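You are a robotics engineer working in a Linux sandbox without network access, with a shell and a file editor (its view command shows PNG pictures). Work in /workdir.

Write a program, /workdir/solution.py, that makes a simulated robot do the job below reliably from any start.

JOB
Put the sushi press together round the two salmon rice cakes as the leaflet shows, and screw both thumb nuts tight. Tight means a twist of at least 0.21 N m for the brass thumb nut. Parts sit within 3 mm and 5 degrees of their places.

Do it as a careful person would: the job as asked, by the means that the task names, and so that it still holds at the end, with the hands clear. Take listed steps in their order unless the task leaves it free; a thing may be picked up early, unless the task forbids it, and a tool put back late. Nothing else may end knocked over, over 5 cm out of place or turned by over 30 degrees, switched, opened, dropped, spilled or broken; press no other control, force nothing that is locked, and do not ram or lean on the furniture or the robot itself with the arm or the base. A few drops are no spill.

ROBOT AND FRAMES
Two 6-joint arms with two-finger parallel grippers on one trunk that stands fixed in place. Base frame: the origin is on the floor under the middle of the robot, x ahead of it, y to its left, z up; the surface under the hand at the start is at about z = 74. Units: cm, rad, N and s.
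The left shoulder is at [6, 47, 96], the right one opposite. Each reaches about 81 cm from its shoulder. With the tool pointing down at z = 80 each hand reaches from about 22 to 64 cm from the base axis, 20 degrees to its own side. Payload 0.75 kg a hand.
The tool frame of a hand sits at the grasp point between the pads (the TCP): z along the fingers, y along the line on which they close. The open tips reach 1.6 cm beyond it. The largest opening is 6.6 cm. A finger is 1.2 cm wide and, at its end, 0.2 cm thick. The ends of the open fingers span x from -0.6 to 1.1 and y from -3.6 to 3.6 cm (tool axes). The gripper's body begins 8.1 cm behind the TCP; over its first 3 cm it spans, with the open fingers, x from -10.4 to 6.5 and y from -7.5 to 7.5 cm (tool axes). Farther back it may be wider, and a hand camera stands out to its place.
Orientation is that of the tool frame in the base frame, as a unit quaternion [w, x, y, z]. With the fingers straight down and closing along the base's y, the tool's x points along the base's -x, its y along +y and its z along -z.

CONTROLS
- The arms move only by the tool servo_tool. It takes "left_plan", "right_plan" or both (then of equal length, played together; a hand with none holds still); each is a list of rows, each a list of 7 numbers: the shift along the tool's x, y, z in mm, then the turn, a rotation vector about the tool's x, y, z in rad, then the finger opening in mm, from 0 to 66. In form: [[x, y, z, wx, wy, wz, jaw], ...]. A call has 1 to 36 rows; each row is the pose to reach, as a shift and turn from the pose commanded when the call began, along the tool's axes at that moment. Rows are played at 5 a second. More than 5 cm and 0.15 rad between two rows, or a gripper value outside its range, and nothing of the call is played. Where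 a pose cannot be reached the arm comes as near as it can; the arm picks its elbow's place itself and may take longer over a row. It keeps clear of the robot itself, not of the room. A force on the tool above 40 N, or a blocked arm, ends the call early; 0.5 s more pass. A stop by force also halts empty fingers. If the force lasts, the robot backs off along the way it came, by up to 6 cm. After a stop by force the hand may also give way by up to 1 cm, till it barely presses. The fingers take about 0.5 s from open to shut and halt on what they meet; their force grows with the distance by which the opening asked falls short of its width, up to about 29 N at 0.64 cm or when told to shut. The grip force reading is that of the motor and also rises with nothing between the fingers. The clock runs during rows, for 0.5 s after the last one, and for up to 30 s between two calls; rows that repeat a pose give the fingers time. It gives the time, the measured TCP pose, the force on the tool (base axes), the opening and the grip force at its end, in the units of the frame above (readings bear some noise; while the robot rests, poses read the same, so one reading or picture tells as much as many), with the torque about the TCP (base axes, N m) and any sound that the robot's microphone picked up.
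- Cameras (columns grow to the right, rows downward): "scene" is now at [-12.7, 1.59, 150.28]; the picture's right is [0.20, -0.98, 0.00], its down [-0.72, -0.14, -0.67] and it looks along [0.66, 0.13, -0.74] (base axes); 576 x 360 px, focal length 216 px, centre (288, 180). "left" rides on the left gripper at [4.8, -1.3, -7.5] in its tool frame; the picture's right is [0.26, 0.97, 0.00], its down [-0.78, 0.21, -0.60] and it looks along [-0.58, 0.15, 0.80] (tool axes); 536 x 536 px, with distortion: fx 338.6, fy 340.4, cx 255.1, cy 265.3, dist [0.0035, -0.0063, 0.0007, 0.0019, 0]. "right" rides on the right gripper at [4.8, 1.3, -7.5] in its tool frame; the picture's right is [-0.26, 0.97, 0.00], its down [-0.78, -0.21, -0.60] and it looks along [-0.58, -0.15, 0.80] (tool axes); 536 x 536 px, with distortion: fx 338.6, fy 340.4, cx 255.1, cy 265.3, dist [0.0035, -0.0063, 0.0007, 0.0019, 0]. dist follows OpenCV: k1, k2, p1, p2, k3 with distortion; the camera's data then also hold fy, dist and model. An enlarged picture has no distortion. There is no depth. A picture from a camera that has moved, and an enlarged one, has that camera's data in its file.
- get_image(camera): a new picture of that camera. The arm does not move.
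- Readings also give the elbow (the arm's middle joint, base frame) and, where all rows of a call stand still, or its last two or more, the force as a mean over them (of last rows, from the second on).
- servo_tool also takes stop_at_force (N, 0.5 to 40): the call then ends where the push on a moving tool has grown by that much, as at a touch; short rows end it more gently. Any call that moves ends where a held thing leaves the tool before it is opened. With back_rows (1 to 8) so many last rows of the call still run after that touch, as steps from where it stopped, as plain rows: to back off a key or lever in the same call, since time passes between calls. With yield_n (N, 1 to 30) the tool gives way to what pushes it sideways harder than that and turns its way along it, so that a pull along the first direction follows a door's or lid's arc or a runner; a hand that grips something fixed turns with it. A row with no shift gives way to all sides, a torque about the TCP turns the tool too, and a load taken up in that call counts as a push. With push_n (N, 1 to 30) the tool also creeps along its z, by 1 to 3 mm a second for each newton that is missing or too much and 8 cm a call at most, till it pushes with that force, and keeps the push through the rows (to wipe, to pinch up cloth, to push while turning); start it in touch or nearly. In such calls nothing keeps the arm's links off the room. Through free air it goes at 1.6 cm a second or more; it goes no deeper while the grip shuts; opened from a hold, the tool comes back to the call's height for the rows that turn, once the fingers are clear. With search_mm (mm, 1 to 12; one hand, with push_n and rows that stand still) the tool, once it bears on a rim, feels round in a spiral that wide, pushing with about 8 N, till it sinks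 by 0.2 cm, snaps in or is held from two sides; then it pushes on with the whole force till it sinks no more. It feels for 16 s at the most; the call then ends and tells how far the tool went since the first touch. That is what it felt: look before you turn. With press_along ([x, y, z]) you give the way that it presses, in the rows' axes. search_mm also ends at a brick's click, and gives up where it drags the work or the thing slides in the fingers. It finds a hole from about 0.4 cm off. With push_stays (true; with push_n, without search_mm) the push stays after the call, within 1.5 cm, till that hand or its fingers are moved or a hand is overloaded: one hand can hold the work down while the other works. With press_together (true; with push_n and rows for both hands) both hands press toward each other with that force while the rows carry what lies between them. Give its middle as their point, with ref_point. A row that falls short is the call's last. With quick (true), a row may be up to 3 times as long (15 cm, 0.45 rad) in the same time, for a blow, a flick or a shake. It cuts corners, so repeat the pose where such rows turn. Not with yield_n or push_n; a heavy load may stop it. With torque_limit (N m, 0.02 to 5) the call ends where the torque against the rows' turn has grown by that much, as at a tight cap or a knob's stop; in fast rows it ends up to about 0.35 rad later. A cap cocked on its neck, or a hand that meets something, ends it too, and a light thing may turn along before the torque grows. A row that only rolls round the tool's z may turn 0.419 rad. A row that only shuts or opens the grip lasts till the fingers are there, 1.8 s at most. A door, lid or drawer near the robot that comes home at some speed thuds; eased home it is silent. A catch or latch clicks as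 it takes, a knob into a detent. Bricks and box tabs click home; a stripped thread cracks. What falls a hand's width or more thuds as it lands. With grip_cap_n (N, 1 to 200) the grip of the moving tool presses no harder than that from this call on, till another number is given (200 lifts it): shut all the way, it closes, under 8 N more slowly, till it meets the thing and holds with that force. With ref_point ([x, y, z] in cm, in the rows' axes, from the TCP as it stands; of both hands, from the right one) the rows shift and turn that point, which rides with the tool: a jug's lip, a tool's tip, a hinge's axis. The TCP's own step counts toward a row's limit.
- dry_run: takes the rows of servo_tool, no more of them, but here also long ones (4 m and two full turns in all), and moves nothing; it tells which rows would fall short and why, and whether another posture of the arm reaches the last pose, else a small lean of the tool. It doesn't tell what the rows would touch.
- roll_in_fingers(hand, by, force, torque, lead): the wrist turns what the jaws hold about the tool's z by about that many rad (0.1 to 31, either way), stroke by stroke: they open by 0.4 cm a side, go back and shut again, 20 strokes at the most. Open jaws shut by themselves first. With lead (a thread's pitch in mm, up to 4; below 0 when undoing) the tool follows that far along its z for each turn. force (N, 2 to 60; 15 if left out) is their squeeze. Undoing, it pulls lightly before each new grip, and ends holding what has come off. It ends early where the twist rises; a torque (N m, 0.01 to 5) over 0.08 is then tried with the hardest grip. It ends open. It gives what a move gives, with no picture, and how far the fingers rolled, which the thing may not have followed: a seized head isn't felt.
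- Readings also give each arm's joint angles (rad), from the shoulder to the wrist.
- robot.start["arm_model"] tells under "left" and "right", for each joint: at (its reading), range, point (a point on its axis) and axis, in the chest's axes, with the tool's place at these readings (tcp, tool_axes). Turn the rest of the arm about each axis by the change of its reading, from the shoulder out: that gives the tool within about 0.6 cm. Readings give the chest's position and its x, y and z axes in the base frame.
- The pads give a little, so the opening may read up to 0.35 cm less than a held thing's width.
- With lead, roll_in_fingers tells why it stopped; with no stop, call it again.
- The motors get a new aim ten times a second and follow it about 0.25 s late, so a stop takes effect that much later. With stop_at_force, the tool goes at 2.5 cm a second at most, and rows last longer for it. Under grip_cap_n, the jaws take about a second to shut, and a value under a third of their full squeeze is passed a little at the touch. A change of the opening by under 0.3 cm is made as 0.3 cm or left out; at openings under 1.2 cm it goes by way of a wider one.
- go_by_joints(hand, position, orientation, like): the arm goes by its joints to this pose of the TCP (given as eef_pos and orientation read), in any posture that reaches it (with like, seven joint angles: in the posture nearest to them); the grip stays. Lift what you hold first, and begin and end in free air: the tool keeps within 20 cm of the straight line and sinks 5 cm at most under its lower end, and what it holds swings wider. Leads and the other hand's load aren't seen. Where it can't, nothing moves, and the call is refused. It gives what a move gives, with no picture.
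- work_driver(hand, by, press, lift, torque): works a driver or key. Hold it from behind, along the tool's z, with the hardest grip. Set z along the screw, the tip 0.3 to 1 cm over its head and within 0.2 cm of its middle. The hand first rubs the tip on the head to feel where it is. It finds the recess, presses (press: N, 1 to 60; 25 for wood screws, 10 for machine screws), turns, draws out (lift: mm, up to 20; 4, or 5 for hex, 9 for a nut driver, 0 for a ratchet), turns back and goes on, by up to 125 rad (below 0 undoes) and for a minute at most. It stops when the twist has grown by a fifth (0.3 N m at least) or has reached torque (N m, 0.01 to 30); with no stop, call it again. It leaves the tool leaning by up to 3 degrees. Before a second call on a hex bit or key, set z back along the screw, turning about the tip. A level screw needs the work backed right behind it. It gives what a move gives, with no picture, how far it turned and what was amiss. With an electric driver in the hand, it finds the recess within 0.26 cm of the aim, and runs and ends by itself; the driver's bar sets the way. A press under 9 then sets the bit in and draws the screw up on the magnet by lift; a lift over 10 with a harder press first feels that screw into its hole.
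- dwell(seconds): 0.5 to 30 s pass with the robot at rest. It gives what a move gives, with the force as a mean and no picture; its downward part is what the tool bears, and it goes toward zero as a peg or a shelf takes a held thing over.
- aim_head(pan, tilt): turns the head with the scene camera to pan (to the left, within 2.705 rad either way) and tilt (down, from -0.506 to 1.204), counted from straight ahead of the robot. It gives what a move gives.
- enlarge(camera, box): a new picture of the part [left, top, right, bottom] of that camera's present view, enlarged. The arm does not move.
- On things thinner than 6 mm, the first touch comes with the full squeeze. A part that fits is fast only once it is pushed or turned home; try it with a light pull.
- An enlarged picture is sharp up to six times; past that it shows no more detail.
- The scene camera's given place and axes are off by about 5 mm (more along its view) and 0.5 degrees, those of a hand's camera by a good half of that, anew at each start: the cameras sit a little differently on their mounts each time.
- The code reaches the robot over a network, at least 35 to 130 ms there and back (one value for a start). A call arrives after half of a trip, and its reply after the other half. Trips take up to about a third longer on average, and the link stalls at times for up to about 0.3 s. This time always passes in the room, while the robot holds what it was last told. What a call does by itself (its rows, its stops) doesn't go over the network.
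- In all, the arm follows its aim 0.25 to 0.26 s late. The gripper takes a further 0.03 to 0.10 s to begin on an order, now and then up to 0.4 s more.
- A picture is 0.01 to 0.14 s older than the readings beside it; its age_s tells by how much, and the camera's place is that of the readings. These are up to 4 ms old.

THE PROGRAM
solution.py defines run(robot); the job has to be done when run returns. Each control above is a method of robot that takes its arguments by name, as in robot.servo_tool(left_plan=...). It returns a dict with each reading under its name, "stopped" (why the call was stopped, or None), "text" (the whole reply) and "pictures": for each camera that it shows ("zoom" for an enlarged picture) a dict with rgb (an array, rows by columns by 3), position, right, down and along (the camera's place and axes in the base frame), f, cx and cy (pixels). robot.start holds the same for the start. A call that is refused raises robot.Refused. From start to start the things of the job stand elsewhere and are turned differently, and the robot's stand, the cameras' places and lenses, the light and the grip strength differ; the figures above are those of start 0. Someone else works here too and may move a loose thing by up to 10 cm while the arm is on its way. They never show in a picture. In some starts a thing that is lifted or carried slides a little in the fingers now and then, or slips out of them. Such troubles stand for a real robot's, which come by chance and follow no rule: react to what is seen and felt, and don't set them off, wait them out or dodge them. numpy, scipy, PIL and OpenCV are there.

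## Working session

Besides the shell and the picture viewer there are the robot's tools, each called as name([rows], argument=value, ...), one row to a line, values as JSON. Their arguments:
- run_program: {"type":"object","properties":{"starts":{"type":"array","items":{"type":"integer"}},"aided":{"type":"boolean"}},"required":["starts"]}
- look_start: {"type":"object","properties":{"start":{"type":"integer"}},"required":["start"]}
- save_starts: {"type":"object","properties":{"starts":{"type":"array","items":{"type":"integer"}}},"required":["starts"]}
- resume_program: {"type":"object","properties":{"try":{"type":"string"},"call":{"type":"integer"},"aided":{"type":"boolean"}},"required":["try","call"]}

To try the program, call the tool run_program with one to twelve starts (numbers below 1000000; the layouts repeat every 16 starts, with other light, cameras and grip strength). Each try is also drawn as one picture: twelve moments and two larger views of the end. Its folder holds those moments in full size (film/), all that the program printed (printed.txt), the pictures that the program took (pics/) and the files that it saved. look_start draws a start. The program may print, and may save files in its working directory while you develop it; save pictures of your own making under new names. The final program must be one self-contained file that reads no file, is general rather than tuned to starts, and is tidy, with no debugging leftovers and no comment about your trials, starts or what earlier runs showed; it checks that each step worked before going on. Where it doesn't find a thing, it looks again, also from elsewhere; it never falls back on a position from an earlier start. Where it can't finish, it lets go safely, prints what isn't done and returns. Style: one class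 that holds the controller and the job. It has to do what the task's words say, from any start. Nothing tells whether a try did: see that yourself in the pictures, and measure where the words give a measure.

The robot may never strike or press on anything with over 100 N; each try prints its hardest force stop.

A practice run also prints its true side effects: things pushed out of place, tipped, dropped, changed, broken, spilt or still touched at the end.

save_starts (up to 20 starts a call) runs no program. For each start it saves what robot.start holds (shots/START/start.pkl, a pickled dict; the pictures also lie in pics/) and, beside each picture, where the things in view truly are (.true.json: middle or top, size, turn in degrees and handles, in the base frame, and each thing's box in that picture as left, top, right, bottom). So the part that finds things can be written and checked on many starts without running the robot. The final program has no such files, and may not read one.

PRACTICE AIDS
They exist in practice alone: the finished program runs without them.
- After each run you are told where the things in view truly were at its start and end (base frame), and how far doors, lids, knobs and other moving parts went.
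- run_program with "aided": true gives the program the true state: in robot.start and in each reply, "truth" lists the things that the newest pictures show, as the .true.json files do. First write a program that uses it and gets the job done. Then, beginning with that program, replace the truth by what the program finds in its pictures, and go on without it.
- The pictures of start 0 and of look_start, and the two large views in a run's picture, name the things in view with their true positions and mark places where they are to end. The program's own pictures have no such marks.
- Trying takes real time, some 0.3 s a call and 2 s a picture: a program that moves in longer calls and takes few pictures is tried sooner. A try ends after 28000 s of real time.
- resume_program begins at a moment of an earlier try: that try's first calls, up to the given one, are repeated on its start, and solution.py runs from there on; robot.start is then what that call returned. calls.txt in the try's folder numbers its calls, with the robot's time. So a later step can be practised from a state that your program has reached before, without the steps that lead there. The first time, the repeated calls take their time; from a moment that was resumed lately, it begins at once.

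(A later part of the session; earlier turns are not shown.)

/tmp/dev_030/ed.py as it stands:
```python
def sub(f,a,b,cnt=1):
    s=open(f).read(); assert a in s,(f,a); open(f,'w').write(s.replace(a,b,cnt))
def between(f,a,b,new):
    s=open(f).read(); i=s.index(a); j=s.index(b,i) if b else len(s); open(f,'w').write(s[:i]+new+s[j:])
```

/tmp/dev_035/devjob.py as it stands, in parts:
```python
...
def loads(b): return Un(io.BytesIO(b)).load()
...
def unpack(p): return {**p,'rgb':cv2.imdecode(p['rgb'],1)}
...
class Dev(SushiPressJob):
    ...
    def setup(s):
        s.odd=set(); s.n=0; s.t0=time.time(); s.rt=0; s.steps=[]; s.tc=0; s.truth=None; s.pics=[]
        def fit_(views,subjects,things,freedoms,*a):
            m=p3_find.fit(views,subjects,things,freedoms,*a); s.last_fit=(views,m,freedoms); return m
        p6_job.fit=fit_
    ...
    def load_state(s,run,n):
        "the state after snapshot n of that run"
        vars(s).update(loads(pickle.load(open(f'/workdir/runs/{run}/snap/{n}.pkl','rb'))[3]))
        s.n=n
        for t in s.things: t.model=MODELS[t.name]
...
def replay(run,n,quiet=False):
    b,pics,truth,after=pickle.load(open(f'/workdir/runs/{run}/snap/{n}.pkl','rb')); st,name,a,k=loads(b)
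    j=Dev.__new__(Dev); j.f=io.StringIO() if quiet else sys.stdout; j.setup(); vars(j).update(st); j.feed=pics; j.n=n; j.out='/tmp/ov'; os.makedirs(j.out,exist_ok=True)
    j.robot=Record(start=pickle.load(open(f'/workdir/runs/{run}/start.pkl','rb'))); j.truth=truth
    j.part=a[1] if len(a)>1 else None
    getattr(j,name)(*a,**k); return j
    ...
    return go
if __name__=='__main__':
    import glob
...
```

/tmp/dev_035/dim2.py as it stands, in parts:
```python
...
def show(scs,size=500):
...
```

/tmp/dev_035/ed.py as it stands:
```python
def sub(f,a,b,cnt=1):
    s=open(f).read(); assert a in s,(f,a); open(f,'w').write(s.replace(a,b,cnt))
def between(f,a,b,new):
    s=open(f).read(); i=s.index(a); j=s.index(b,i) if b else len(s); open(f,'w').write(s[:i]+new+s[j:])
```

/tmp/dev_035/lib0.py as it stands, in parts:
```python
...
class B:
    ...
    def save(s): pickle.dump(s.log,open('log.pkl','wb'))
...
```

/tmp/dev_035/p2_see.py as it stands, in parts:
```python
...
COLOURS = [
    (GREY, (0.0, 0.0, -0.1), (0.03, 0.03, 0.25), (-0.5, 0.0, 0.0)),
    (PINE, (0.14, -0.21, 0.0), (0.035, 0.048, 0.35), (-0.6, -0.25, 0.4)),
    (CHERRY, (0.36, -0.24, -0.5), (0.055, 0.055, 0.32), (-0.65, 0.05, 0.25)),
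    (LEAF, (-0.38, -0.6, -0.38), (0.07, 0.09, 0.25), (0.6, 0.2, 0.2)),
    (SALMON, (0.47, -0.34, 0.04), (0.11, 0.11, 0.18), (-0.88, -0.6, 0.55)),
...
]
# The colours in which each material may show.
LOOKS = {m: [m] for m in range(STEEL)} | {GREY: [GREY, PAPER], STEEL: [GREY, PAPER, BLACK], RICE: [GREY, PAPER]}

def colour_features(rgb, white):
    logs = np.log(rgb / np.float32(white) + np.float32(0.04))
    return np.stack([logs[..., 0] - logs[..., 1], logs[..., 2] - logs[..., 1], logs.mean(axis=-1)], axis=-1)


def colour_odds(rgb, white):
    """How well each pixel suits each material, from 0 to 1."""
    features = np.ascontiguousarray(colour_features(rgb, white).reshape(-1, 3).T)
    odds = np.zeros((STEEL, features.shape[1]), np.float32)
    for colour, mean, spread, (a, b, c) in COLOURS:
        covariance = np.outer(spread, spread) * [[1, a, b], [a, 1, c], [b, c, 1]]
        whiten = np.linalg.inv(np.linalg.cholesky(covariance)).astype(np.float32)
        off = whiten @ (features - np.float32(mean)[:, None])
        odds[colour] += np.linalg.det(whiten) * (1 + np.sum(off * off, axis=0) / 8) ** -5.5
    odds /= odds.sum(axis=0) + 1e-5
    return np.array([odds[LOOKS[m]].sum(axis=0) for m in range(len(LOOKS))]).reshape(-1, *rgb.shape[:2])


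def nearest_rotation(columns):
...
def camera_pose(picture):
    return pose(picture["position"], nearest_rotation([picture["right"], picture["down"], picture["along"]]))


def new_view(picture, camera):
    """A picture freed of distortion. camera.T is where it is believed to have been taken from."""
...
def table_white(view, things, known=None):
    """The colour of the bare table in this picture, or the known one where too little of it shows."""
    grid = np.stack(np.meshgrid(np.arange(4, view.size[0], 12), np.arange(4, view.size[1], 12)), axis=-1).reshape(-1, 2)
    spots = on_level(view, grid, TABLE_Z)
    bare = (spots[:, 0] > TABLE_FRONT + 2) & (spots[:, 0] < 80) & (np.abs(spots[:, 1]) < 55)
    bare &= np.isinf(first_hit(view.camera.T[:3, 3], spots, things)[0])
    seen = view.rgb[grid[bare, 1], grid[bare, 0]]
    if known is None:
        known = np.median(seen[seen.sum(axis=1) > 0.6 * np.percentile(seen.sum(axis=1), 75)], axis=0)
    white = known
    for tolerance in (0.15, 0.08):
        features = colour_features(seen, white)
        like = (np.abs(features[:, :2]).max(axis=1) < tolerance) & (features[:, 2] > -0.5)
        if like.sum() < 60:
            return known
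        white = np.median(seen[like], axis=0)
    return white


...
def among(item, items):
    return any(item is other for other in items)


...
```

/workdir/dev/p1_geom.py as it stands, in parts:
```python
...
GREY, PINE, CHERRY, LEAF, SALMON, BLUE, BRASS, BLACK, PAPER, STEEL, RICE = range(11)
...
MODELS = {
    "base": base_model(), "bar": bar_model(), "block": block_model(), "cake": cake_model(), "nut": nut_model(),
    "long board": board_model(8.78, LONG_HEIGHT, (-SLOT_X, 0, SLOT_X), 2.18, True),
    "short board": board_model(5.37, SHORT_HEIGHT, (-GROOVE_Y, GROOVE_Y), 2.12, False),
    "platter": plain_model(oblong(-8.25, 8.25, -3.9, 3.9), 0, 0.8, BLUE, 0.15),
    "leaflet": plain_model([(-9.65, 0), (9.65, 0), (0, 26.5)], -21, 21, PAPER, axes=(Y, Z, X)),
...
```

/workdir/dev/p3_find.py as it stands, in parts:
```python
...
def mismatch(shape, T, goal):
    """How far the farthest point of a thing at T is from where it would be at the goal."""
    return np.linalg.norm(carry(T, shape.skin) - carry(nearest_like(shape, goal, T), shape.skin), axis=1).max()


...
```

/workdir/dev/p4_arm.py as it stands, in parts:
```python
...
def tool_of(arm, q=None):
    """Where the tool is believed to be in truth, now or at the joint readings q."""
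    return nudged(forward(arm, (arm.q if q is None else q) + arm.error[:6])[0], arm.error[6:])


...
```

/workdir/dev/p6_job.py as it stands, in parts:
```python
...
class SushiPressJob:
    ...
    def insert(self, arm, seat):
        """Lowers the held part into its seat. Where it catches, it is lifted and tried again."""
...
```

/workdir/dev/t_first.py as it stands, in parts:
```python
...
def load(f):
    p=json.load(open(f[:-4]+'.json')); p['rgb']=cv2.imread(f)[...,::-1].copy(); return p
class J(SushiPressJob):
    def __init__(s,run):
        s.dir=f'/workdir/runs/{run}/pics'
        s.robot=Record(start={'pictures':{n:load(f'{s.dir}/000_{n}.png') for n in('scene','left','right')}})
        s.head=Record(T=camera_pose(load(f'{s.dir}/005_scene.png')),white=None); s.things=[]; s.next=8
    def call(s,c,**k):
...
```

save_starts(starts=[460,461,462,463,464,465,466,467,468,469,470,471,472,473,474,475,476,477,478,479])

```text
shots/460: start.pkl, pics/000_scene.true.json, pics/000_right.true.json, pics/000_left.true.json
shots/461: start.pkl, pics/000_scene.true.json, pics/000_right.true.json, pics/000_left.true.json
shots/462: start.pkl, pics/000_scene.true.json, pics/000_right.true.json, pics/000_left.true.json
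shots/463: start.pkl, pics/000_scene.true.json, pics/000_right.true.json, pics/000_left.true.json
shots/464: start.pkl, pics/000_scene.true.json, pics/000_right.true.json, pics/000_left.true.json
shots/465: start.pkl, pics/000_scene.true.json, pics/000_right.true.json, pics/000_left.true.json
shots/466: start.pkl, pics/000_scene.true.json, pics/000_right.true.json, pics/000_left.true.json
shots/467: start.pkl, pics/000_scene.true.json, pics/000_right.true.json, pics/000_left.true.json
shots/468: start.pkl, pics/000_scene.true.json, pics/000_right.true.json, pics/000_left.true.json
shots/469: start.pkl, pics/000_scene.true.json, pics/000_right.true.json, pics/000_left.true.json
shots/470: start.pkl, pics/000_scene.true.json, pics/000_right.true.json, pics/000_left.true.json
shots/471: start.pkl, pics/000_scene.true.json, pics/000_right.true.json, pics/000_left.true.json
shots/472: start.pkl, pics/000_scene.true.json, pics/000_right.true.json, pics/000_left.true.json
shots/473: start.pkl, pics/000_scene.true.json, pics/000_right.true.json, pics/000_left.true.json
shots/474: start.pkl, pics/000_scene.true.json, pics/000_right.true.json, pics/000_left.true.json
shots/475: start.pkl, pics/000_scene.true.json, pics/000_right.true.json, pics/000_left.true.json
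shots/476: start.pkl, pics/000_scene.true.json, pics/000_right.true.json, pics/000_left.true.json
shots/477: start.pkl, pics/000_scene.true.json, pics/000_right.true.json, pics/000_left.true.json
shots/478: start.pkl, pics/000_scene.true.json, pics/000_right.true.json, pics/000_left.true.json
shots/479: start.pkl, pics/000_scene.true.json, pics/000_right.true.json, pics/000_left.true.json
```

save_starts(starts=[480,481,482,483,484,485,486,487,488,489,490,491,492,493,494,495,496,497,498,499])

```text
shots/480: start.pkl, pics/000_scene.true.json, pics/000_right.true.json, pics/000_left.true.json
shots/481: start.pkl, pics/000_scene.true.json, pics/000_right.true.json, pics/000_left.true.json
shots/482: start.pkl, pics/000_scene.true.json, pics/000_right.true.json, pics/000_left.true.json
shots/483: start.pkl, pics/000_scene.true.json, pics/000_right.true.json, pics/000_left.true.json
shots/484: start.pkl, pics/000_scene.true.json, pics/000_right.true.json, pics/000_left.true.json
shots/485: start.pkl, pics/000_scene.true.json, pics/000_right.true.json, pics/000_left.true.json
shots/486: start.pkl, pics/000_scene.true.json, pics/000_right.true.json, pics/000_left.true.json
shots/487: start.pkl, pics/000_scene.true.json, pics/000_right.true.json, pics/000_left.true.json
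shots/488: start.pkl, pics/000_scene.true.json, pics/000_right.true.json, pics/000_left.true.json
shots/489: start.pkl, pics/000_scene.true.json, pics/000_right.true.json, pics/000_left.true.json
shots/490: start.pkl, pics/000_scene.true.json, pics/000_right.true.json, pics/000_left.true.json
shots/491: start.pkl, pics/000_scene.true.json, pics/000_right.true.json, pics/000_left.true.json
shots/492: start.pkl, pics/000_scene.true.json, pics/000_right.true.json, pics/000_left.true.json
shots/493: start.pkl, pics/000_scene.true.json, pics/000_right.true.json, pics/000_left.true.json
shots/494: start.pkl, pics/000_scene.true.json, pics/000_right.true.json, pics/000_left.true.json
shots/495: start.pkl, pics/000_scene.true.json, pics/000_right.true.json, pics/000_left.true.json
shots/496: start.pkl, pics/000_scene.true.json, pics/000_right.true.json, pics/000_left.true.json
shots/497: start.pkl, pics/000_scene.true.json, pics/000_right.true.json, pics/000_left.true.json
shots/498: start.pkl, pics/000_scene.true.json, pics/000_right.true.json, pics/000_left.true.json
shots/499: start.pkl, pics/000_scene.true.json, pics/000_right.true.json, pics/000_left.true.json
```

```bash
cd /workdir; cat > /tmp/wh.py <<'EOF'
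import sys,glob,pickle,os; sys.path.insert(0,'/workdir/dev')
from t_first import *
rows=[]
for d in sorted(glob.glob('/workdir/shots/*'),key=lambda d:int(d.split('/')[-1])):
    st=pickle.load(open(d+'/start.pkl','rb')); r=[int(d.split('/')[-1])]
    for n in('scene','left','right'):
        p=st['pictures'][n]; v=new_view(p,Record(T=camera_pose(p))); r+=list(table_white(v,[]))
    rows.append(r)
R=np.array(rows); np.save('/tmp/whites.npy',R)
for k,n in enumerate(('scene','left','right')):
    w=R[:,1+3*k:4+3*k]; print(n,'max ch percentiles',np.percentile(w.max(1),[0,2,10,25,50,75,90,98,100]).round(),'R/G',np.percentile(np.log(w[:,0]/w[:,1]),[0,50,100]),'B/G',np.percentile(np.log(w[:,2]/w[:,1]),[0,50,100]))
    o=np.argsort(w.max(1)); print('  dark',[(int(R[i,0]),int(w[i].max())) for i in o[:6]],'bright',[(int(R[i,0]),int(w[i].max())) for i in o[-10:]])
for s in (300,):
    for n in('scene','left','right'):
        p=load(f'/workdir/runs/036_start{s}/pics/000_{n}.png'); v=new_view(p,Record(T=camera_pose(p))); print(s,n,table_white(v,[]))
EOF
dev/py /tmp/wh.py
```

```text
scene max ch percentiles [ 93. 109. 118. 124. 135. 145. 154. 165. 194.] R/G [-0.1  -0.01  0.11] B/G [-0.19 -0.08  0.01]
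  dark [(497, 92), (401, 103), (446, 109), (438, 109), (2, 111), (410, 112)] bright [(464, 158), (402, 159), (9, 160), (499, 161), (435, 162), (491, 162), (470, 164), (6, 167), (471, 168), (468, 194)]
left max ch percentiles [112. 119. 130. 142. 151. 162. 174. 186. 207.] R/G [-0.08  0.01  0.09] B/G [-0.18 -0.08  0.01]
  dark [(486, 112), (3, 118), (4, 118), (439, 119), (440, 120), (206, 121)] bright [(424, 176), (434, 177), (433, 177), (470, 178), (468, 180), (471, 181), (457, 183), (444, 189), (488, 203), (123217, 206)]
right max ch percentiles [109. 112. 120. 128. 139. 153. 165. 173. 196.] R/G [-0.11 -0.01  0.13] B/G [-0.17 -0.07  0.09]
  dark [(410, 109), (413, 110), (441, 111), (475, 112), (442, 113), (462, 113)] bright [(480, 167), (492, 167), (435, 168), (9, 170), (471, 170), (473, 170), (474, 172), (207, 176), (457, 188), (14, 196)]
300 scene [176.19 169.49 152.54]
300 left [211.63 200.07 182.17]
300 right [167.06 162.96 151.56]
```

```bash
cd /workdir; cp -r dev /tmp/dev_036; grep -n "colour_features" dev/p*.py; cat > /tmp/e2.py <<'EOF'
import sys; sys.path.insert(0,'/workdir/dev')
from ed import *
f='/workdir/dev/p2_see.py'
between(f,"def colour_features","    odds /= odds.sum",'''def log_colours(rgb, white):
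    """The pixels as three rows, red, green and blue."""
    return np.ascontiguousarray(np.log(rgb / np.float32(white) + np.float32(0.04)).reshape(-1, 3).T)


def colour_odds(rgb, white):
    """How well each pixel suits each material, from 0 to 1. A channel that is burnt out may truly be any brighter."""
    logs, burnt = log_colours(rgb, white), np.ascontiguousarray(rgb.reshape(-1, 3).T) > BURNT_OUT
    odds = np.zeros((STEEL, logs.shape[1]), np.float32)
    for colour, mean, spread, (a, b, c) in COLOURS:
        covariance = np.outer(spread, spread) * [[1, a, b], [a, 1, c], [b, c, 1]]
        whiten = np.linalg.inv(np.linalg.cholesky(covariance)).astype(np.float32)
        tint = np.float32([[mean[0]], [0], [mean[1]]])
        restored = np.where(burnt, tint + np.max(logs - tint, axis=0), logs)
        off = whiten @ (FEATURES @ restored - np.float32(mean)[:, None])
        odds[colour] += np.linalg.det(whiten) * (1 + np.sum(off * off, axis=0) / 8) ** -5.5
''')
sub(f,"# The colours in which each material may show.","FEATURES = np.float32([(1, -1, 0), (0, -1, 1), (1 / 3, 1 / 3, 1 / 3)])\nBURNT_OUT = 245\n# The colours in which each material may show.")
sub(f,"""        features = colour_features(seen, white)
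        like = (np.abs(features[:, :2]).max(axis=1) < tolerance) & (features[:, 2] > -0.5)""",
"""        features = FEATURES @ log_colours(seen, white)
        like = (np.abs(features[:2]).max(axis=0) < tolerance) & (features[2] > -0.5)""")
EOF
dev/py /tmp/e2.py; sed -i "s|s.head=Record(T=camera_pose(load(f'{s.dir}/005_scene.png')),white=None); s.things=\[\]; s.next=8|sc=sorted(glob.glob(f'{s.dir}/00[1-9]_scene.png'))[0]; s.head=Record(T=camera_pose(load(sc)),white=None); s.things=[]; s.next=int(sc[-13:-10])+3|" dev/t_first.py; dev/py dev/t_first.py 036_start300
```

```text
dev/p2_see.py:21:def colour_features(rgb, white):
dev/p2_see.py:28:    features = np.ascontiguousarray(colour_features(rgb, white).reshape(-1, 3).T)
dev/p2_see.py:95:        features = colour_features(seen, white)
036_start300 white [172.35 166.72 151.37] n 15 le0.67/0.88 ba0.91/1.00 ba0.99/1.00 ca0.69/0.84 ca0.69/0.86 pl0.96/1.00 bl0.92/0.97 bl0.91/0.93 lo0.88/0.95 lo0.77/0.89 sh0.73/0.95 sh0.68/0.88 sh0.64/0.84 nu0.97/0.97 nu0.93/0.97
   missing []
```

View /tmp/m.png

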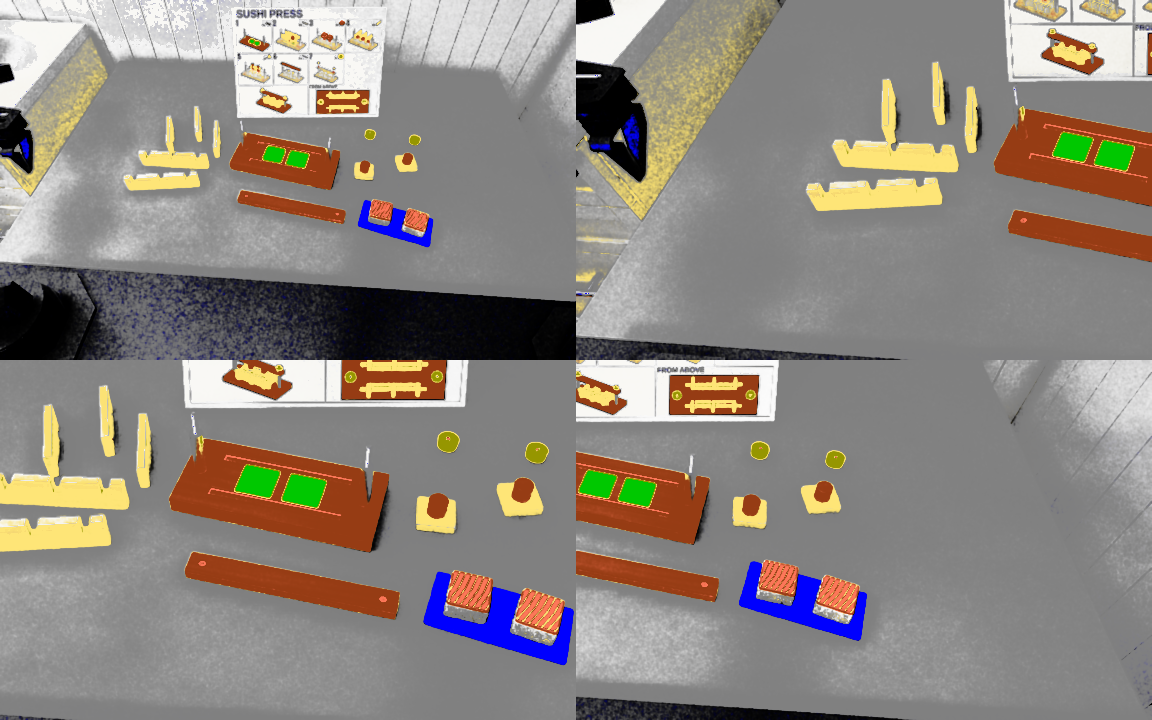

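```bash
cd /workdir; ls runs | grep "^03[45]" | tr '\n' ' '; cat > dev/t_gain.py <<'EOF'
"""replays looks/scans with the pictures' exposure changed:  t_gain.py TARGET_WHITE EVERY RUN..."""
import sys,glob,pickle,io,os,hashlib
sys.path.insert(0,os.environ.get('SRC','/workdir/dev'))
import devjob
from devjob import *
Dev.overlay=lambda s,t:None
def play(run,n,gains):
    b,pics,truth,after=pickle.load(open(f'/workdir/runs/{run}/snap/{n}.pkl','rb')); st,name,a,k=loads(b)
    j=Dev.__new__(Dev); j.f=io.StringIO(); j.setup(); vars(j).update(st); j.n=n; j.truth=truth
    j.robot=Record(start=pickle.load(open(f'/workdir/runs/{run}/start.pkl','rb'))); j.feed=[]
    for o in j.arms+[j.head]:
        if o.white is not None: o.white=o.white*gains[getattr(o,'name','scene')]
    def call(control,**kw):
        d={m:unpack(p) for m,p in pics.pop(0).items()}
        for p in d.values(): p['rgb']=np.uint8(np.clip(p['rgb']*gains[kw['camera']]+0.5,0,255))
        return {'pictures':d}
    j.call=call; things=list(j.things); part=a[1] if len(a)>1 else None
    getattr(SushiPressJob,name)(j,*a,**k)
    return name,part and [t is part for t in things].index(True),[(t.name,t.T,t.support,t.seen,among(t,j.things)) for t in things],(a[0].load is not None and a[0].hold) if a else None,[tool_of(x) for x in j.arms]
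if __name__=='__main__':
    target,every=float(sys.argv[1]),int(sys.argv[2]); S={}; bad=[]
    for run in sys.argv[3:]:
        st=pickle.load(open(f'/workdir/runs/{run}/start.pkl','rb')); gains={}
        for n,p in st['pictures'].items(): gains[n]=target/table_white(new_view(p,Record(T=camera_pose(p))),[]).max()
        ns=sorted(int(f.split('/')[-1][:-4]) for f in glob.glob(f'/workdir/runs/{run}/snap/[0-9]*.pkl'))[1::every]
        for n in ns:
            c=f'/tmp/gain_{run}_{n}.pkl'
            if not os.path.exists(c): pickle.dump(play(run,n,dict.fromkeys(gains,1.0)),open(c,'wb'))
            name,pi,ref,_,_=pickle.load(open(c,'rb')); _,_,new,_,_=play(run,n,gains)
            for i,(r,w) in enumerate(zip(ref,new)):
                if r[3]>20 and r[2]>0.6 and r[0]!='leaflet' and (name=='scan' or i==pi):
                    off=mismatch(MODELS[r[0]],w[1],r[1]); S.setdefault((name,r[0]),[]).append((r[2],w[2],off))
                    if w[2]<0.62 or off>0.3 or (r[4] and not w[4]): bad.append((run[4:],n,name,r[0],round(r[2],2),round(w[2],2),round(off,2)))
    for k,v in sorted(S.items()):
        v=np.array(v); print('%-5s %-12s n=%3d support %.2f -> %.2f (min %.2f -> %.2f)  off med %.3f max %.2f'%(*k,len(v),v[:,0].mean(),v[:,1].mean(),v[:,0].min(),v[:,1].min(),np.median(v[:,2]),v[:,2].max()))
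    print(len(bad),'bad',[tuple(float(x) if isinstance(x,np.floating) else x for x in b) for b in bad[:14]])
EOF
sed -i "s|sys.path.insert(0,'/workdir/dev')|sys.path.insert(0,os.environ.get('SRC','/workdir/dev'))|" dev/devjob.py /tmp/dev_036/devjob.py; cp dev/t_gain.py /tmp/dev_036/; ls runs/035_start33/snap | wc -l; cat dev/py
```

```text
034_start200 034_start201 034_start202 035_start203 035_start204 035_start205 035_start206 035_start32 035_start34 035_start35 035_start36 035_start37 035_start38 035_start39 035_start41 0
#!/bin/bash
OMP_NUM_THREADS=1 PYTHONPATH=/workdir/dev:$PYTHONPATH exec python3 "$@"ls: cannot access 'runs/035_start33/snap': No such file or directory
```

```bash
cd /workdir; ls runs/035_start32/snap | wc -l; ( time timeout 280 dev/py dev/t_gain.py 205 3 035_start32 ) 2>&1 | tail -22 | cut -c1-900; cd /tmp/dev_036; sed -i 's|PYTHONPATH=/workdir/dev|PYTHONPATH=/tmp/dev_036|' py; echo OLD; SRC=/tmp/dev_036 timeout 250 ./py t_gain.py 205 3 035_start32 2>&1 | tail -18 | cut -c1-900
```

```text
150
look  bar          n=  3 support 1.00 -> 1.00 (min 1.00 -> 1.00)  off med 0.010 max 0.03
look  block        n=  4 support 0.98 -> 0.98 (min 0.97 -> 0.96)  off med 0.011 max 0.02
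look  cake         n=  4 support 0.92 -> 0.91 (min 0.80 -> 0.83)  off med 0.005 max 0.01
look  long board   n=  3 support 0.99 -> 0.96 (min 0.98 -> 0.95)  off med 0.016 max 0.02
look  nut          n= 12 support 0.80 -> 0.74 (min 0.64 -> 0.60)  off med 0.004 max 0.03
look  short board  n=  6 support 0.94 -> 0.95 (min 0.82 -> 0.83)  off med 0.018 max 0.03
scan  bar          n=  7 support 0.98 -> 0.98 (min 0.93 -> 0.94)  off med 0.005 max 0.01
scan  base         n=  7 support 0.98 -> 0.98 (min 0.97 -> 0.97)  off med 0.006 max 0.01
scan  block        n= 10 support 0.95 -> 0.95 (min 0.88 -> 0.88)  off med 0.007 max 0.01
scan  cake         n= 10 support 0.97 -> 0.91 (min 0.87 -> 0.85)  off med 0.008 max 0.03
scan  long board   n= 12 support 0.99 -> 0.75 (min 0.96 -> 0.46)  off med 0.007 max 0.04
scan  nut          n= 14 support 0.98 -> 0.98 (min 0.91 -> 0.94)  off med 0.006 max 0.02
scan  platter      n=  7 support 1.00 -> 1.00 (min 0.99 -> 0.99)  off med 0.007 max 0.01
scan  short board  n= 19 support 0.95 -> 0.82 (min 0.85 -> 0.56)  off med 0.039 max 0.24
7 bad [('start32', 289, 'scan', 'long board', 1.0, 0.49, 0.04), ('start32', 289, 'scan', 'long board', 0.98, 0.46, 0.03), ('start32', 347, 'scan', 'short board', 0.99, 0.56, 0.03), ('start32', 404, 'scan', 'short board', 1.0, 0.64, 0.05), ('start32', 460, 'scan', 'short board', 1.0, 0.64, 0.02), ('start32', 736, 'look', 'nut', 0.64, 0.6, 0.01), ('start32', 816, 'look', 'nut', 0.75, 0.61, 0.01)]

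real	0m23.287s
user	0m23.190s
sys	0m0.244s
OLD
look  bar          n=  3 support 1.00 -> 1.00 (min 1.00 -> 1.00)  off med 0.014 max 0.02
look  block        n=  4 support 0.98 -> 0.98 (min 0.97 -> 0.96)  off med 0.014 max 0.02
look  cake         n=  4 support 0.92 -> 0.92 (min 0.80 -> 0.81)  off med 0.008 max 0.01
look  long board   n=  3 support 0.99 -> 0.92 (min 0.98 -> 0.91)  off med 0.024 max 0.03
look  nut          n= 12 support 0.80 -> 0.77 (min 0.64 -> 0.62)  off med 0.005 max 0.01
look  short board  n=  6 support 0.94 -> 0.92 (min 0.82 -> 0.80)  off med 0.026 max 0.04
scan  bar          n=  7 support 0.98 -> 0.98 (min 0.93 -> 0.93)  off med 0.005 max 0.01
scan  base         n=  7 support 0.98 -> 0.98 (min 0.97 -> 0.97)  off med 0.010 max 0.02
scan  block        n= 10 support 0.95 -> 0.94 (min 0.88 -> 0.87)  off med 0.005 max 0.03
scan  cake         n= 10 support 0.97 -> 0.65 (min 0.87 -> 0.19)  off med 0.011 max 0.05
scan  long board   n= 12 support 0.99 -> 0.52 (min 0.96 -> 0.25)  off med 0.011 max 1.09
scan  nut          n= 14 support 0.98 -> 0.98 (min 0.91 -> 0.90)  off med 0.006 max 0.02
scan  platter      n=  7 support 1.00 -> 1.00 (min 0.99 -> 0.99)  off med 0.007 max 0.01
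scan  short board  n= 19 support 0.95 -> 0.53 (min 0.85 -> 0.18)  off med 0.067 max 0.91
28 bad [('start32', 80, 'scan', 'long board', 0.96, 0.63, 0.05), ('start32', 80, 'scan', 'short board', 0.89, 0.51, 0.13), ('start32', 80, 'scan', 'short board', 0.85, 0.47, 0.12), ('start32', 80, 'scan', 'short board', 0.91, 0.56, 0.07), ('start32', 289, 'scan', 'cake', 1.0, 0.19, 0.03), ('start32', 289, 'scan', 'cake', 1.0, 0.44, 0.05), ('start32', 289, 'scan', 'long board', 1.0, 0.53, 1.07), ('start32', 289, 'scan', 'short board', 0.9, 0.56, 0.08), ('start32', 289, 'scan', 'short board', 0.87, 0.46, 0.26), ('start32', 289, 'scan', 'short board', 0.92, 0.6, 0.14), ('start32', 289, 'scan', 'long board', 0.98, 0.55, 1.09), ('start32', 347, 'scan', 'cake', 1.0, 0.45, 0.01), ('start32', 347, 'scan', 'cake', 0.96, 0.54, 0.01), ('start32', 347, 'scan', 'long board', 1.0, 0.36, 0.01)]
```

```bash
cd /workdir; cat > /tmp/e3.py <<'EOF'
import sys; sys.path.insert(0,'/workdir/dev')
from ed import *
f='/workdir/dev/p2_see.py'
sub(f,"""    logs, burnt = log_colours(rgb, white), np.ascontiguousarray(rgb.reshape(-1, 3).T) > BURNT_OUT
""","""    import os; V = os.environ.get("V", "")  # DEV
    logs = log_colours(rgb, white)
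    burnt = np.ascontiguousarray((cv2.dilate(rgb, np.ones((3, 3))) if "d" in V else rgb).reshape(-1, 3).T) > BURNT_OUT
""")
sub(f,"np.where(burnt, tint + np.max(logs - tint, axis=0), logs)","np.where(burnt, tint + np.max(logs - tint, axis=0), logs) if mean[2] > -0.2 or 'b' not in V else logs")
sub(f,"    odds /= odds.sum(axis=0) + 1e-5\n","    odds /= odds.sum(axis=0) + 1e-5\n    if 'p' in V: odds[PINE] += odds[PAPER] * burnt[1]\n    if 'g' in V: odds[PINE] += odds[GREY] * burnt[1]\n")
EOF
dev/py /tmp/e3.py; run(){ echo "== $1"; V=$1 dev/py dev/t_gain.py 205 3 035_start32 035_start37 2>&1 | grep "board\|cake\|look  nut\|bad" | cut -c1-330; }; (run b; run bp) > /tmp/o1 & (run bpd; run bpgd) > /tmp/o2; wait; cat /tmp/o1 /tmp/o2
```

```text
== b
look  cake         n=  8 support 0.92 -> 0.90 (min 0.80 -> 0.83)  off med 0.009 max 0.02
look  long board   n=  7 support 0.98 -> 0.96 (min 0.96 -> 0.91)  off med 0.019 max 0.02
look  nut          n= 24 support 0.80 -> 0.70 (min 0.64 -> 0.48)  off med 0.006 max 0.13
look  short board  n= 19 support 0.96 -> 0.97 (min 0.82 -> 0.83)  off med 0.012 max 0.04
scan  cake         n= 22 support 0.95 -> 0.91 (min 0.67 -> 0.86)  off med 0.010 max 0.04
scan  long board   n= 27 support 0.99 -> 0.73 (min 0.96 -> 0.45)  off med 0.009 max 0.04
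scan  short board  n= 44 support 0.95 -> 0.82 (min 0.80 -> 0.61)  off med 0.037 max 0.24
15 bad [('start32', 289, 'scan', 'long board', 1.0, 0.47, 0.04), ('start32', 289, 'scan', 'long board', 0.98, 0.45, 0.03), ('start32', 347, 'scan', 'short board', 0.99, 0.64, 0.03), ('start32', 460, 'scan', 'short board', 1.0, 0.61, 0.02), ('start32', 736, 'look', 'nut', 0.64, 0.49, 0.01), ('start32', 777, 'look', 'nut', 0.73, 0
== bp
look  cake         n=  8 support 0.92 -> 0.90 (min 0.80 -> 0.83)  off med 0.009 max 0.01
look  long board   n=  7 support 0.98 -> 0.97 (min 0.96 -> 0.92)  off med 0.006 max 0.02
look  nut          n= 24 support 0.80 -> 0.70 (min 0.64 -> 0.46)  off med 0.006 max 0.13
look  short board  n= 19 support 0.96 -> 0.96 (min 0.82 -> 0.83)  off med 0.011 max 0.04
scan  cake         n= 22 support 0.95 -> 0.90 (min 0.67 -> 0.83)  off med 0.006 max 0.04
scan  long board   n= 27 support 0.99 -> 0.95 (min 0.96 -> 0.89)  off med 0.006 max 0.01
scan  short board  n= 44 support 0.95 -> 0.93 (min 0.80 -> 0.83)  off med 0.007 max 0.06
8 bad [('start32', 736, 'look', 'nut', 0.64, 0.49, 0.02), ('start32', 777, 'look', 'nut', 0.73, 0.54, 0.03), ('start32', 816, 'look', 'nut', 0.75, 0.53, 0.01), ('start32', 960, 'look', 'nut', 0.74, 0.62, 0.0), ('start32', 1031, 'look', 'nut', 0.7, 0.61, 0.01), ('start37', 1075, 'look', 'nut', 0.73, 0.53, 0.01), ('start37', 1114,
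== bpd
look  cake         n=  8 support 0.92 -> 0.89 (min 0.80 -> 0.81)  off med 0.012 max 0.02
look  long board   n=  7 support 0.98 -> 0.97 (min 0.96 -> 0.91)  off med 0.007 max 0.02
look  nut          n= 24 support 0.79 -> 0.70 (min 0.64 -> 0.47)  off med 0.006 max 0.12
look  short board  n= 19 support 0.96 -> 0.96 (min 0.82 -> 0.83)  off med 0.010 max 0.03
scan  cake         n= 22 support 0.95 -> 0.90 (min 0.67 -> 0.81)  off med 0.006 max 0.04
scan  long board   n= 27 support 0.99 -> 0.98 (min 0.96 -> 0.94)  off med 0.006 max 0.01
scan  short board  n= 44 support 0.95 -> 0.95 (min 0.80 -> 0.83)  off med 0.006 max 0.06
9 bad [('start32', 736, 'look', 'nut', 0.64, 0.48, 0.01), ('start32', 777, 'look', 'nut', 0.73, 0.53, 0.02), ('start32', 816, 'look', 'nut', 0.75, 0.52, 0.01), ('start32', 960, 'look', 'nut', 0.74, 0.61, 0.0), ('start32', 997, 'look', 'nut', 0.72, 0.6, 0.01), ('start32', 1031, 'look', 'nut', 0.7, 0.59, 0.01), ('start37', 1075, '
== bpgd
look  cake         n=  8 support 0.92 -> 0.89 (min 0.80 -> 0.81)  off med 0.009 max 0.02
look  long board   n=  7 support 0.98 -> 0.98 (min 0.96 -> 0.93)  off med 0.006 max 0.02
look  nut          n= 24 support 0.80 -> 0.70 (min 0.64 -> 0.47)  off med 0.007 max 0.12
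look  short board  n= 19 support 0.96 -> 0.96 (min 0.82 -> 0.83)  off med 0.009 max 0.02
scan  cake         n= 22 support 0.95 -> 0.89 (min 0.67 -> 0.70)  off med 0.003 max 0.04
scan  long board   n= 27 support 0.99 -> 0.98 (min 0.96 -> 0.94)  off med 0.003 max 0.01
scan  short board  n= 44 support 0.95 -> 0.95 (min 0.80 -> 0.87)  off med 0.004 max 0.06
9 bad [('start32', 736, 'look', 'nut', 0.64, 0.49, 0.01), ('start32', 777, 'look', 'nut', 0.73, 0.53, 0.02), ('start32', 816, 'look', 'nut', 0.75, 0.53, 0.01), ('start32', 960, 'look', 'nut', 0.74, 0.61, 0.0), ('start32', 997, 'look', 'nut', 0.72, 0.62, 0.01), ('start32', 1031, 'look', 'nut', 0.7, 0.61, 0.01), ('start37', 1075, 
```

```bash
cd /workdir; sed -i "s/if mean\[2\] > -0.2 or 'b' not in V else logs/if mean[2] > -0.45 or 'b' not in V else logs/" dev/p2_see.py; run(){ echo "== $1"; V=$1 dev/py dev/t_gain.py 205 3 035_start32 035_start37 2>&1 | grep "scan.*board\|cake\|look  nut\|bad" | cut -c1-250; }; (run p; run bp) > /tmp/o1 & (run pd; run bpd) > /tmp/o2; wait; cat /tmp/o1 /tmp/o2
```

```text
== p
look  cake         n=  8 support 0.92 -> 0.90 (min 0.80 -> 0.83)  off med 0.009 max 0.01
look  nut          n= 24 support 0.80 -> 0.74 (min 0.64 -> 0.54)  off med 0.005 max 0.03
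scan  cake         n= 22 support 0.95 -> 0.89 (min 0.67 -> 0.80)  off med 0.006 max 0.04
scan  long board   n= 27 support 0.99 -> 0.96 (min 0.96 -> 0.89)  off med 0.006 max 0.01
scan  short board  n= 44 support 0.95 -> 0.93 (min 0.80 -> 0.83)  off med 0.006 max 0.06
5 bad [('start32', 736, 'look', 'nut', 0.64, 0.6, 0.01), ('start32', 816, 'look', 'nut', 0.75, 0.61, 0.01), ('start37', 1075, 'look', 'nut', 0.73, 0.58, 0.01), ('start37', 1114, 'look', 'nut', 0.67, 0.56, 0.01), ('start37', 1148, 'look', 'nut', 0.69,
== bp
look  cake         n=  8 support 0.92 -> 0.90 (min 0.80 -> 0.82)  off med 0.009 max 0.02
look  nut          n= 24 support 0.80 -> 0.74 (min 0.64 -> 0.54)  off med 0.005 max 0.03
scan  cake         n= 22 support 0.95 -> 0.90 (min 0.67 -> 0.83)  off med 0.006 max 0.04
scan  long board   n= 27 support 0.99 -> 0.95 (min 0.96 -> 0.89)  off med 0.006 max 0.01
scan  short board  n= 44 support 0.95 -> 0.93 (min 0.80 -> 0.83)  off med 0.006 max 0.06
5 bad [('start32', 736, 'look', 'nut', 0.64, 0.6, 0.01), ('start32', 816, 'look', 'nut', 0.75, 0.6, 0.0), ('start37', 1075, 'look', 'nut', 0.73, 0.59, 0.01), ('start37', 1114, 'look', 'nut', 0.67, 0.56, 0.01), ('start37', 1148, 'look', 'nut', 0.69, 0
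== pd
look  cake         n=  8 support 0.92 -> 0.90 (min 0.80 -> 0.83)  off med 0.010 max 0.02
look  nut          n= 24 support 0.80 -> 0.74 (min 0.64 -> 0.53)  off med 0.005 max 0.03
scan  cake         n= 22 support 0.95 -> 0.88 (min 0.67 -> 0.77)  off med 0.006 max 0.04
scan  long board   n= 27 support 0.99 -> 0.98 (min 0.96 -> 0.94)  off med 0.006 max 0.01
scan  short board  n= 44 support 0.95 -> 0.95 (min 0.80 -> 0.83)  off med 0.006 max 0.06
5 bad [('start32', 736, 'look', 'nut', 0.64, 0.6, 0.01), ('start32', 816, 'look', 'nut', 0.75, 0.58, 0.01), ('start37', 1075, 'look', 'nut', 0.73, 0.59, 0.01), ('start37', 1114, 'look', 'nut', 0.67, 0.55, 0.01), ('start37', 1148, 'look', 'nut', 0.69,
== bpd
look  cake         n=  8 support 0.92 -> 0.89 (min 0.80 -> 0.81)  off med 0.012 max 0.02
look  nut          n= 24 support 0.80 -> 0.74 (min 0.64 -> 0.54)  off med 0.005 max 0.03
scan  cake         n= 22 support 0.95 -> 0.90 (min 0.67 -> 0.80)  off med 0.005 max 0.04
scan  long board   n= 27 support 0.99 -> 0.98 (min 0.96 -> 0.94)  off med 0.005 max 0.01
scan  short board  n= 44 support 0.95 -> 0.96 (min 0.80 -> 0.87)  off med 0.006 max 0.06
5 bad [('start32', 736, 'look', 'nut', 0.64, 0.6, 0.01), ('start32', 816, 'look', 'nut', 0.75, 0.58, 0.0), ('start37', 1075, 'look', 'nut', 0.73, 0.59, 0.01), ('start37', 1114, 'look', 'nut', 0.67, 0.55, 0.01), ('start37', 1148, 'look', 'nut', 0.69, 
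```

```bash
cd /workdir; for v in p pd bpd; do echo == $v; V=$v dev/py dev/t_first.py 036_start300 | cut -c30-; done; run(){ echo "== $1 $2"; V=$1 dev/py dev/t_gain.py $2 3 035_start32 035_start37 2>&1 | cut -c1-400; }; (run bpd 230) > /tmp/o1 & (run bpd 80) > /tmp/o2; wait; cat /tmp/o1; grep "nut\|cake\|bad" /tmp/o2
```

```text
== p
6.72 151.37] n 15 le0.67/0.88 ba0.91/0.99 ba0.99/1.00 ca0.69/0.84 ca0.69/0.90 pl0.96/1.00 bl0.92/0.97 bl0.91/0.92 lo0.90/0.97 lo0.87/0.92 sh0.75/0.82 sh0.72/0.90 sh0.66/0.86 nu0.97/0.94 nu0.93/0.97

== pd
6.72 151.37] n 14 le0.67/0.88 ba0.91/0.99 ba0.99/1.00 ca0.50/0.77 pl0.59/0.87 bl0.92/0.98 bl0.91/0.90 lo0.94/0.98 lo0.93/0.95 sh0.95/0.92 sh0.87/0.91 sh0.86/0.88 nu0.97/1.00 nu0.93/1.00
0), (0.28, 0), (0.19, 0)])]
== bpd
6.72 151.37] n 15 le0.67/0.88 ba0.91/0.99 ba0.99/1.00 ca0.58/0.77 ca0.58/0.82 pl0.96/1.00 bl0.92/0.97 bl0.91/0.91 lo0.95/0.96 lo0.94/0.97 sh0.95/0.95 sh0.87/0.87 sh0.86/0.85 nu0.97/0.97 nu0.93/0.97

== bpd 230
look  bar          n=  6 support 1.00 -> 1.00 (min 1.00 -> 1.00)  off med 0.009 max 0.04
look  block        n=  6 support 0.98 -> 0.97 (min 0.94 -> 0.91)  off med 0.015 max 0.02
look  cake         n=  8 support 0.92 -> 0.83 (min 0.80 -> 0.75)  off med 0.013 max 0.03
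look  long board   n=  7 support 0.98 -> 0.96 (min 0.96 -> 0.89)  off med 0.021 max 0.05
look  nut          n= 24 support 0.80 -> 0.72 (min 0.64 -> 0.52)  off med 0.008 max 0.13
look  short board  n= 19 support 0.96 -> 0.95 (min 0.82 -> 0.74)  off med 0.012 max 0.05
scan  bar          n= 16 support 0.98 -> 0.98 (min 0.90 -> 0.92)  off med 0.005 max 0.01
scan  base         n= 16 support 0.98 -> 0.98 (min 0.97 -> 0.96)  off med 0.007 max 0.01
scan  block        n= 22 support 0.94 -> 0.94 (min 0.88 -> 0.89)  off med 0.014 max 0.05
scan  cake         n= 22 support 0.95 -> 0.84 (min 0.67 -> 0.62)  off med 0.009 max 0.03
scan  long board   n= 27 support 0.99 -> 0.96 (min 0.96 -> 0.91)  off med 0.008 max 0.03
scan  nut          n= 32 support 0.96 -> 0.96 (min 0.82 -> 0.83)  off med 0.011 max 0.03
scan  platter      n= 16 support 1.00 -> 1.00 (min 0.99 -> 0.99)  off med 0.006 max 0.02
scan  short board  n= 44 support 0.95 -> 0.90 (min 0.80 -> 0.82)  off med 0.011 max 0.13
7 bad [('start32', 736, 'look', 'nut', 0.64, 0.56, 0.02), ('start32', 777, 'look', 'nut', 0.73, 0.57, 0.03), ('start32', 816, 'look', 'nut', 0.75, 0.54, 0.01), ('start37', 79, 'scan', 'cake', 0.96, 0.62, 0.01), ('start37', 1075, 'look', 'nut', 0.73, 0.58, 0.01), ('start37', 1114, 'look', 'nut', 0.67, 0.54, 0.0), ('start37', 1148, 'look', 'nut', 0.69, 0.52, 0.01)]
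look  cake         n=  8 support 0.92 -> 0.92 (min 0.80 -> 0.81)  off med 0.005 max 0.01
look  nut          n= 24 support 0.80 -> 0.81 (min 0.64 -> 0.71)  off med 0.002 max 0.03
scan  cake         n= 22 support 0.95 -> 0.95 (min 0.67 -> 0.61)  off med 0.001 max 0.01
scan  nut          n= 32 support 0.96 -> 0.96 (min 0.82 -> 0.82)  off med 0.002 max 0.02
1 bad [('start37', 534, 'scan', 'cake', 0.67, 0.61, 0.0)]
```

```bash
cd /workdir; cat > /tmp/e4.py <<'EOF'
import sys; sys.path.insert(0,'/workdir/dev')
from ed import *
f='/workdir/dev/p2_see.py'
sub(f,"    if 'g' in V: odds[PINE] += odds[GREY] * burnt[1]\n","    if 'q' in V: odds[SALMON] += odds[PINE] * (burnt[0] & ~burnt[1])\n    if 's' in V: odds[SALMON] += odds[CHERRY] * burnt[0]\n    if 'g' in V: odds[PINE] += odds[GREY] * burnt[1]\n")
EOF
dev/py /tmp/e4.py; for v in ps psg psq; do echo == $v; V=$v dev/py dev/t_first.py 036_start300 | cut -c30-; done; run(){ echo "== $1 $2"; V=$1 dev/py dev/t_gain.py $2 3 035_start32 035_start37 2>&1 | grep "board\|cake" | grep -v bad| cut -c1-400; }; (run ps 230) > /tmp/o1 & (run psgq 230) > /tmp/o2; wait; cat /tmp/o1 /tmp/o2
```

```text
== ps
6.72 151.37] n 15 le0.67/0.88 ba0.91/0.99 ba0.99/1.00 ca0.84/0.86 ca0.85/0.87 pl0.96/1.00 bl0.92/0.97 bl0.91/0.89 lo0.90/0.96 lo0.87/0.92 sh0.75/0.87 sh0.72/0.91 sh0.66/0.86 nu0.97/0.95 nu0.93/0.97

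== psg
6.72 151.37] n 15 le0.67/0.88 ba0.91/0.99 ba0.99/1.00 ca0.84/0.86 ca0.85/0.87 pl0.96/1.00 bl0.92/0.97 bl0.91/0.89 lo0.90/0.96 lo0.87/0.92 sh0.75/0.87 sh0.72/0.92 sh0.66/0.87 nu0.97/0.95 nu0.93/0.97

== psq
6.72 151.37] n 15 le0.67/0.88 ba0.91/0.99 ba0.99/1.00 ca0.88/0.88 ca0.84/0.89 pl0.96/1.00 bl0.92/0.97 bl0.91/0.92 lo0.90/0.96 lo0.87/0.91 sh0.75/0.83 sh0.72/0.88 sh0.66/0.87 nu0.97/0.95 nu0.93/0.97

== ps 230
look  cake         n=  8 support 0.92 -> 0.91 (min 0.80 -> 0.82)  off med 0.008 max 0.03
look  long board   n=  7 support 0.98 -> 0.96 (min 0.96 -> 0.91)  off med 0.021 max 0.05
look  short board  n= 19 support 0.96 -> 0.95 (min 0.82 -> 0.75)  off med 0.012 max 0.04
scan  cake         n= 22 support 0.95 -> 0.89 (min 0.67 -> 0.75)  off med 0.009 max 0.04
scan  long board   n= 27 support 0.99 -> 0.94 (min 0.96 -> 0.87)  off med 0.007 max 0.03
scan  short board  n= 44 support 0.95 -> 0.91 (min 0.80 -> 0.81)  off med 0.011 max 0.11
== psgq 230
look  cake         n=  8 support 0.92 -> 0.93 (min 0.80 -> 0.86)  off med 0.008 max 0.03
look  long board   n=  7 support 0.98 -> 0.97 (min 0.96 -> 0.90)  off med 0.024 max 0.03
look  short board  n= 19 support 0.96 -> 0.95 (min 0.82 -> 0.79)  off med 0.013 max 0.04
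scan  cake         n= 22 support 0.95 -> 0.94 (min 0.67 -> 0.76)  off med 0.004 max 0.05
scan  long board   n= 27 support 0.99 -> 0.97 (min 0.96 -> 0.91)  off med 0.005 max 0.02
scan  short board  n= 44 support 0.95 -> 0.94 (min 0.80 -> 0.84)  off med 0.007 max 0.11
```

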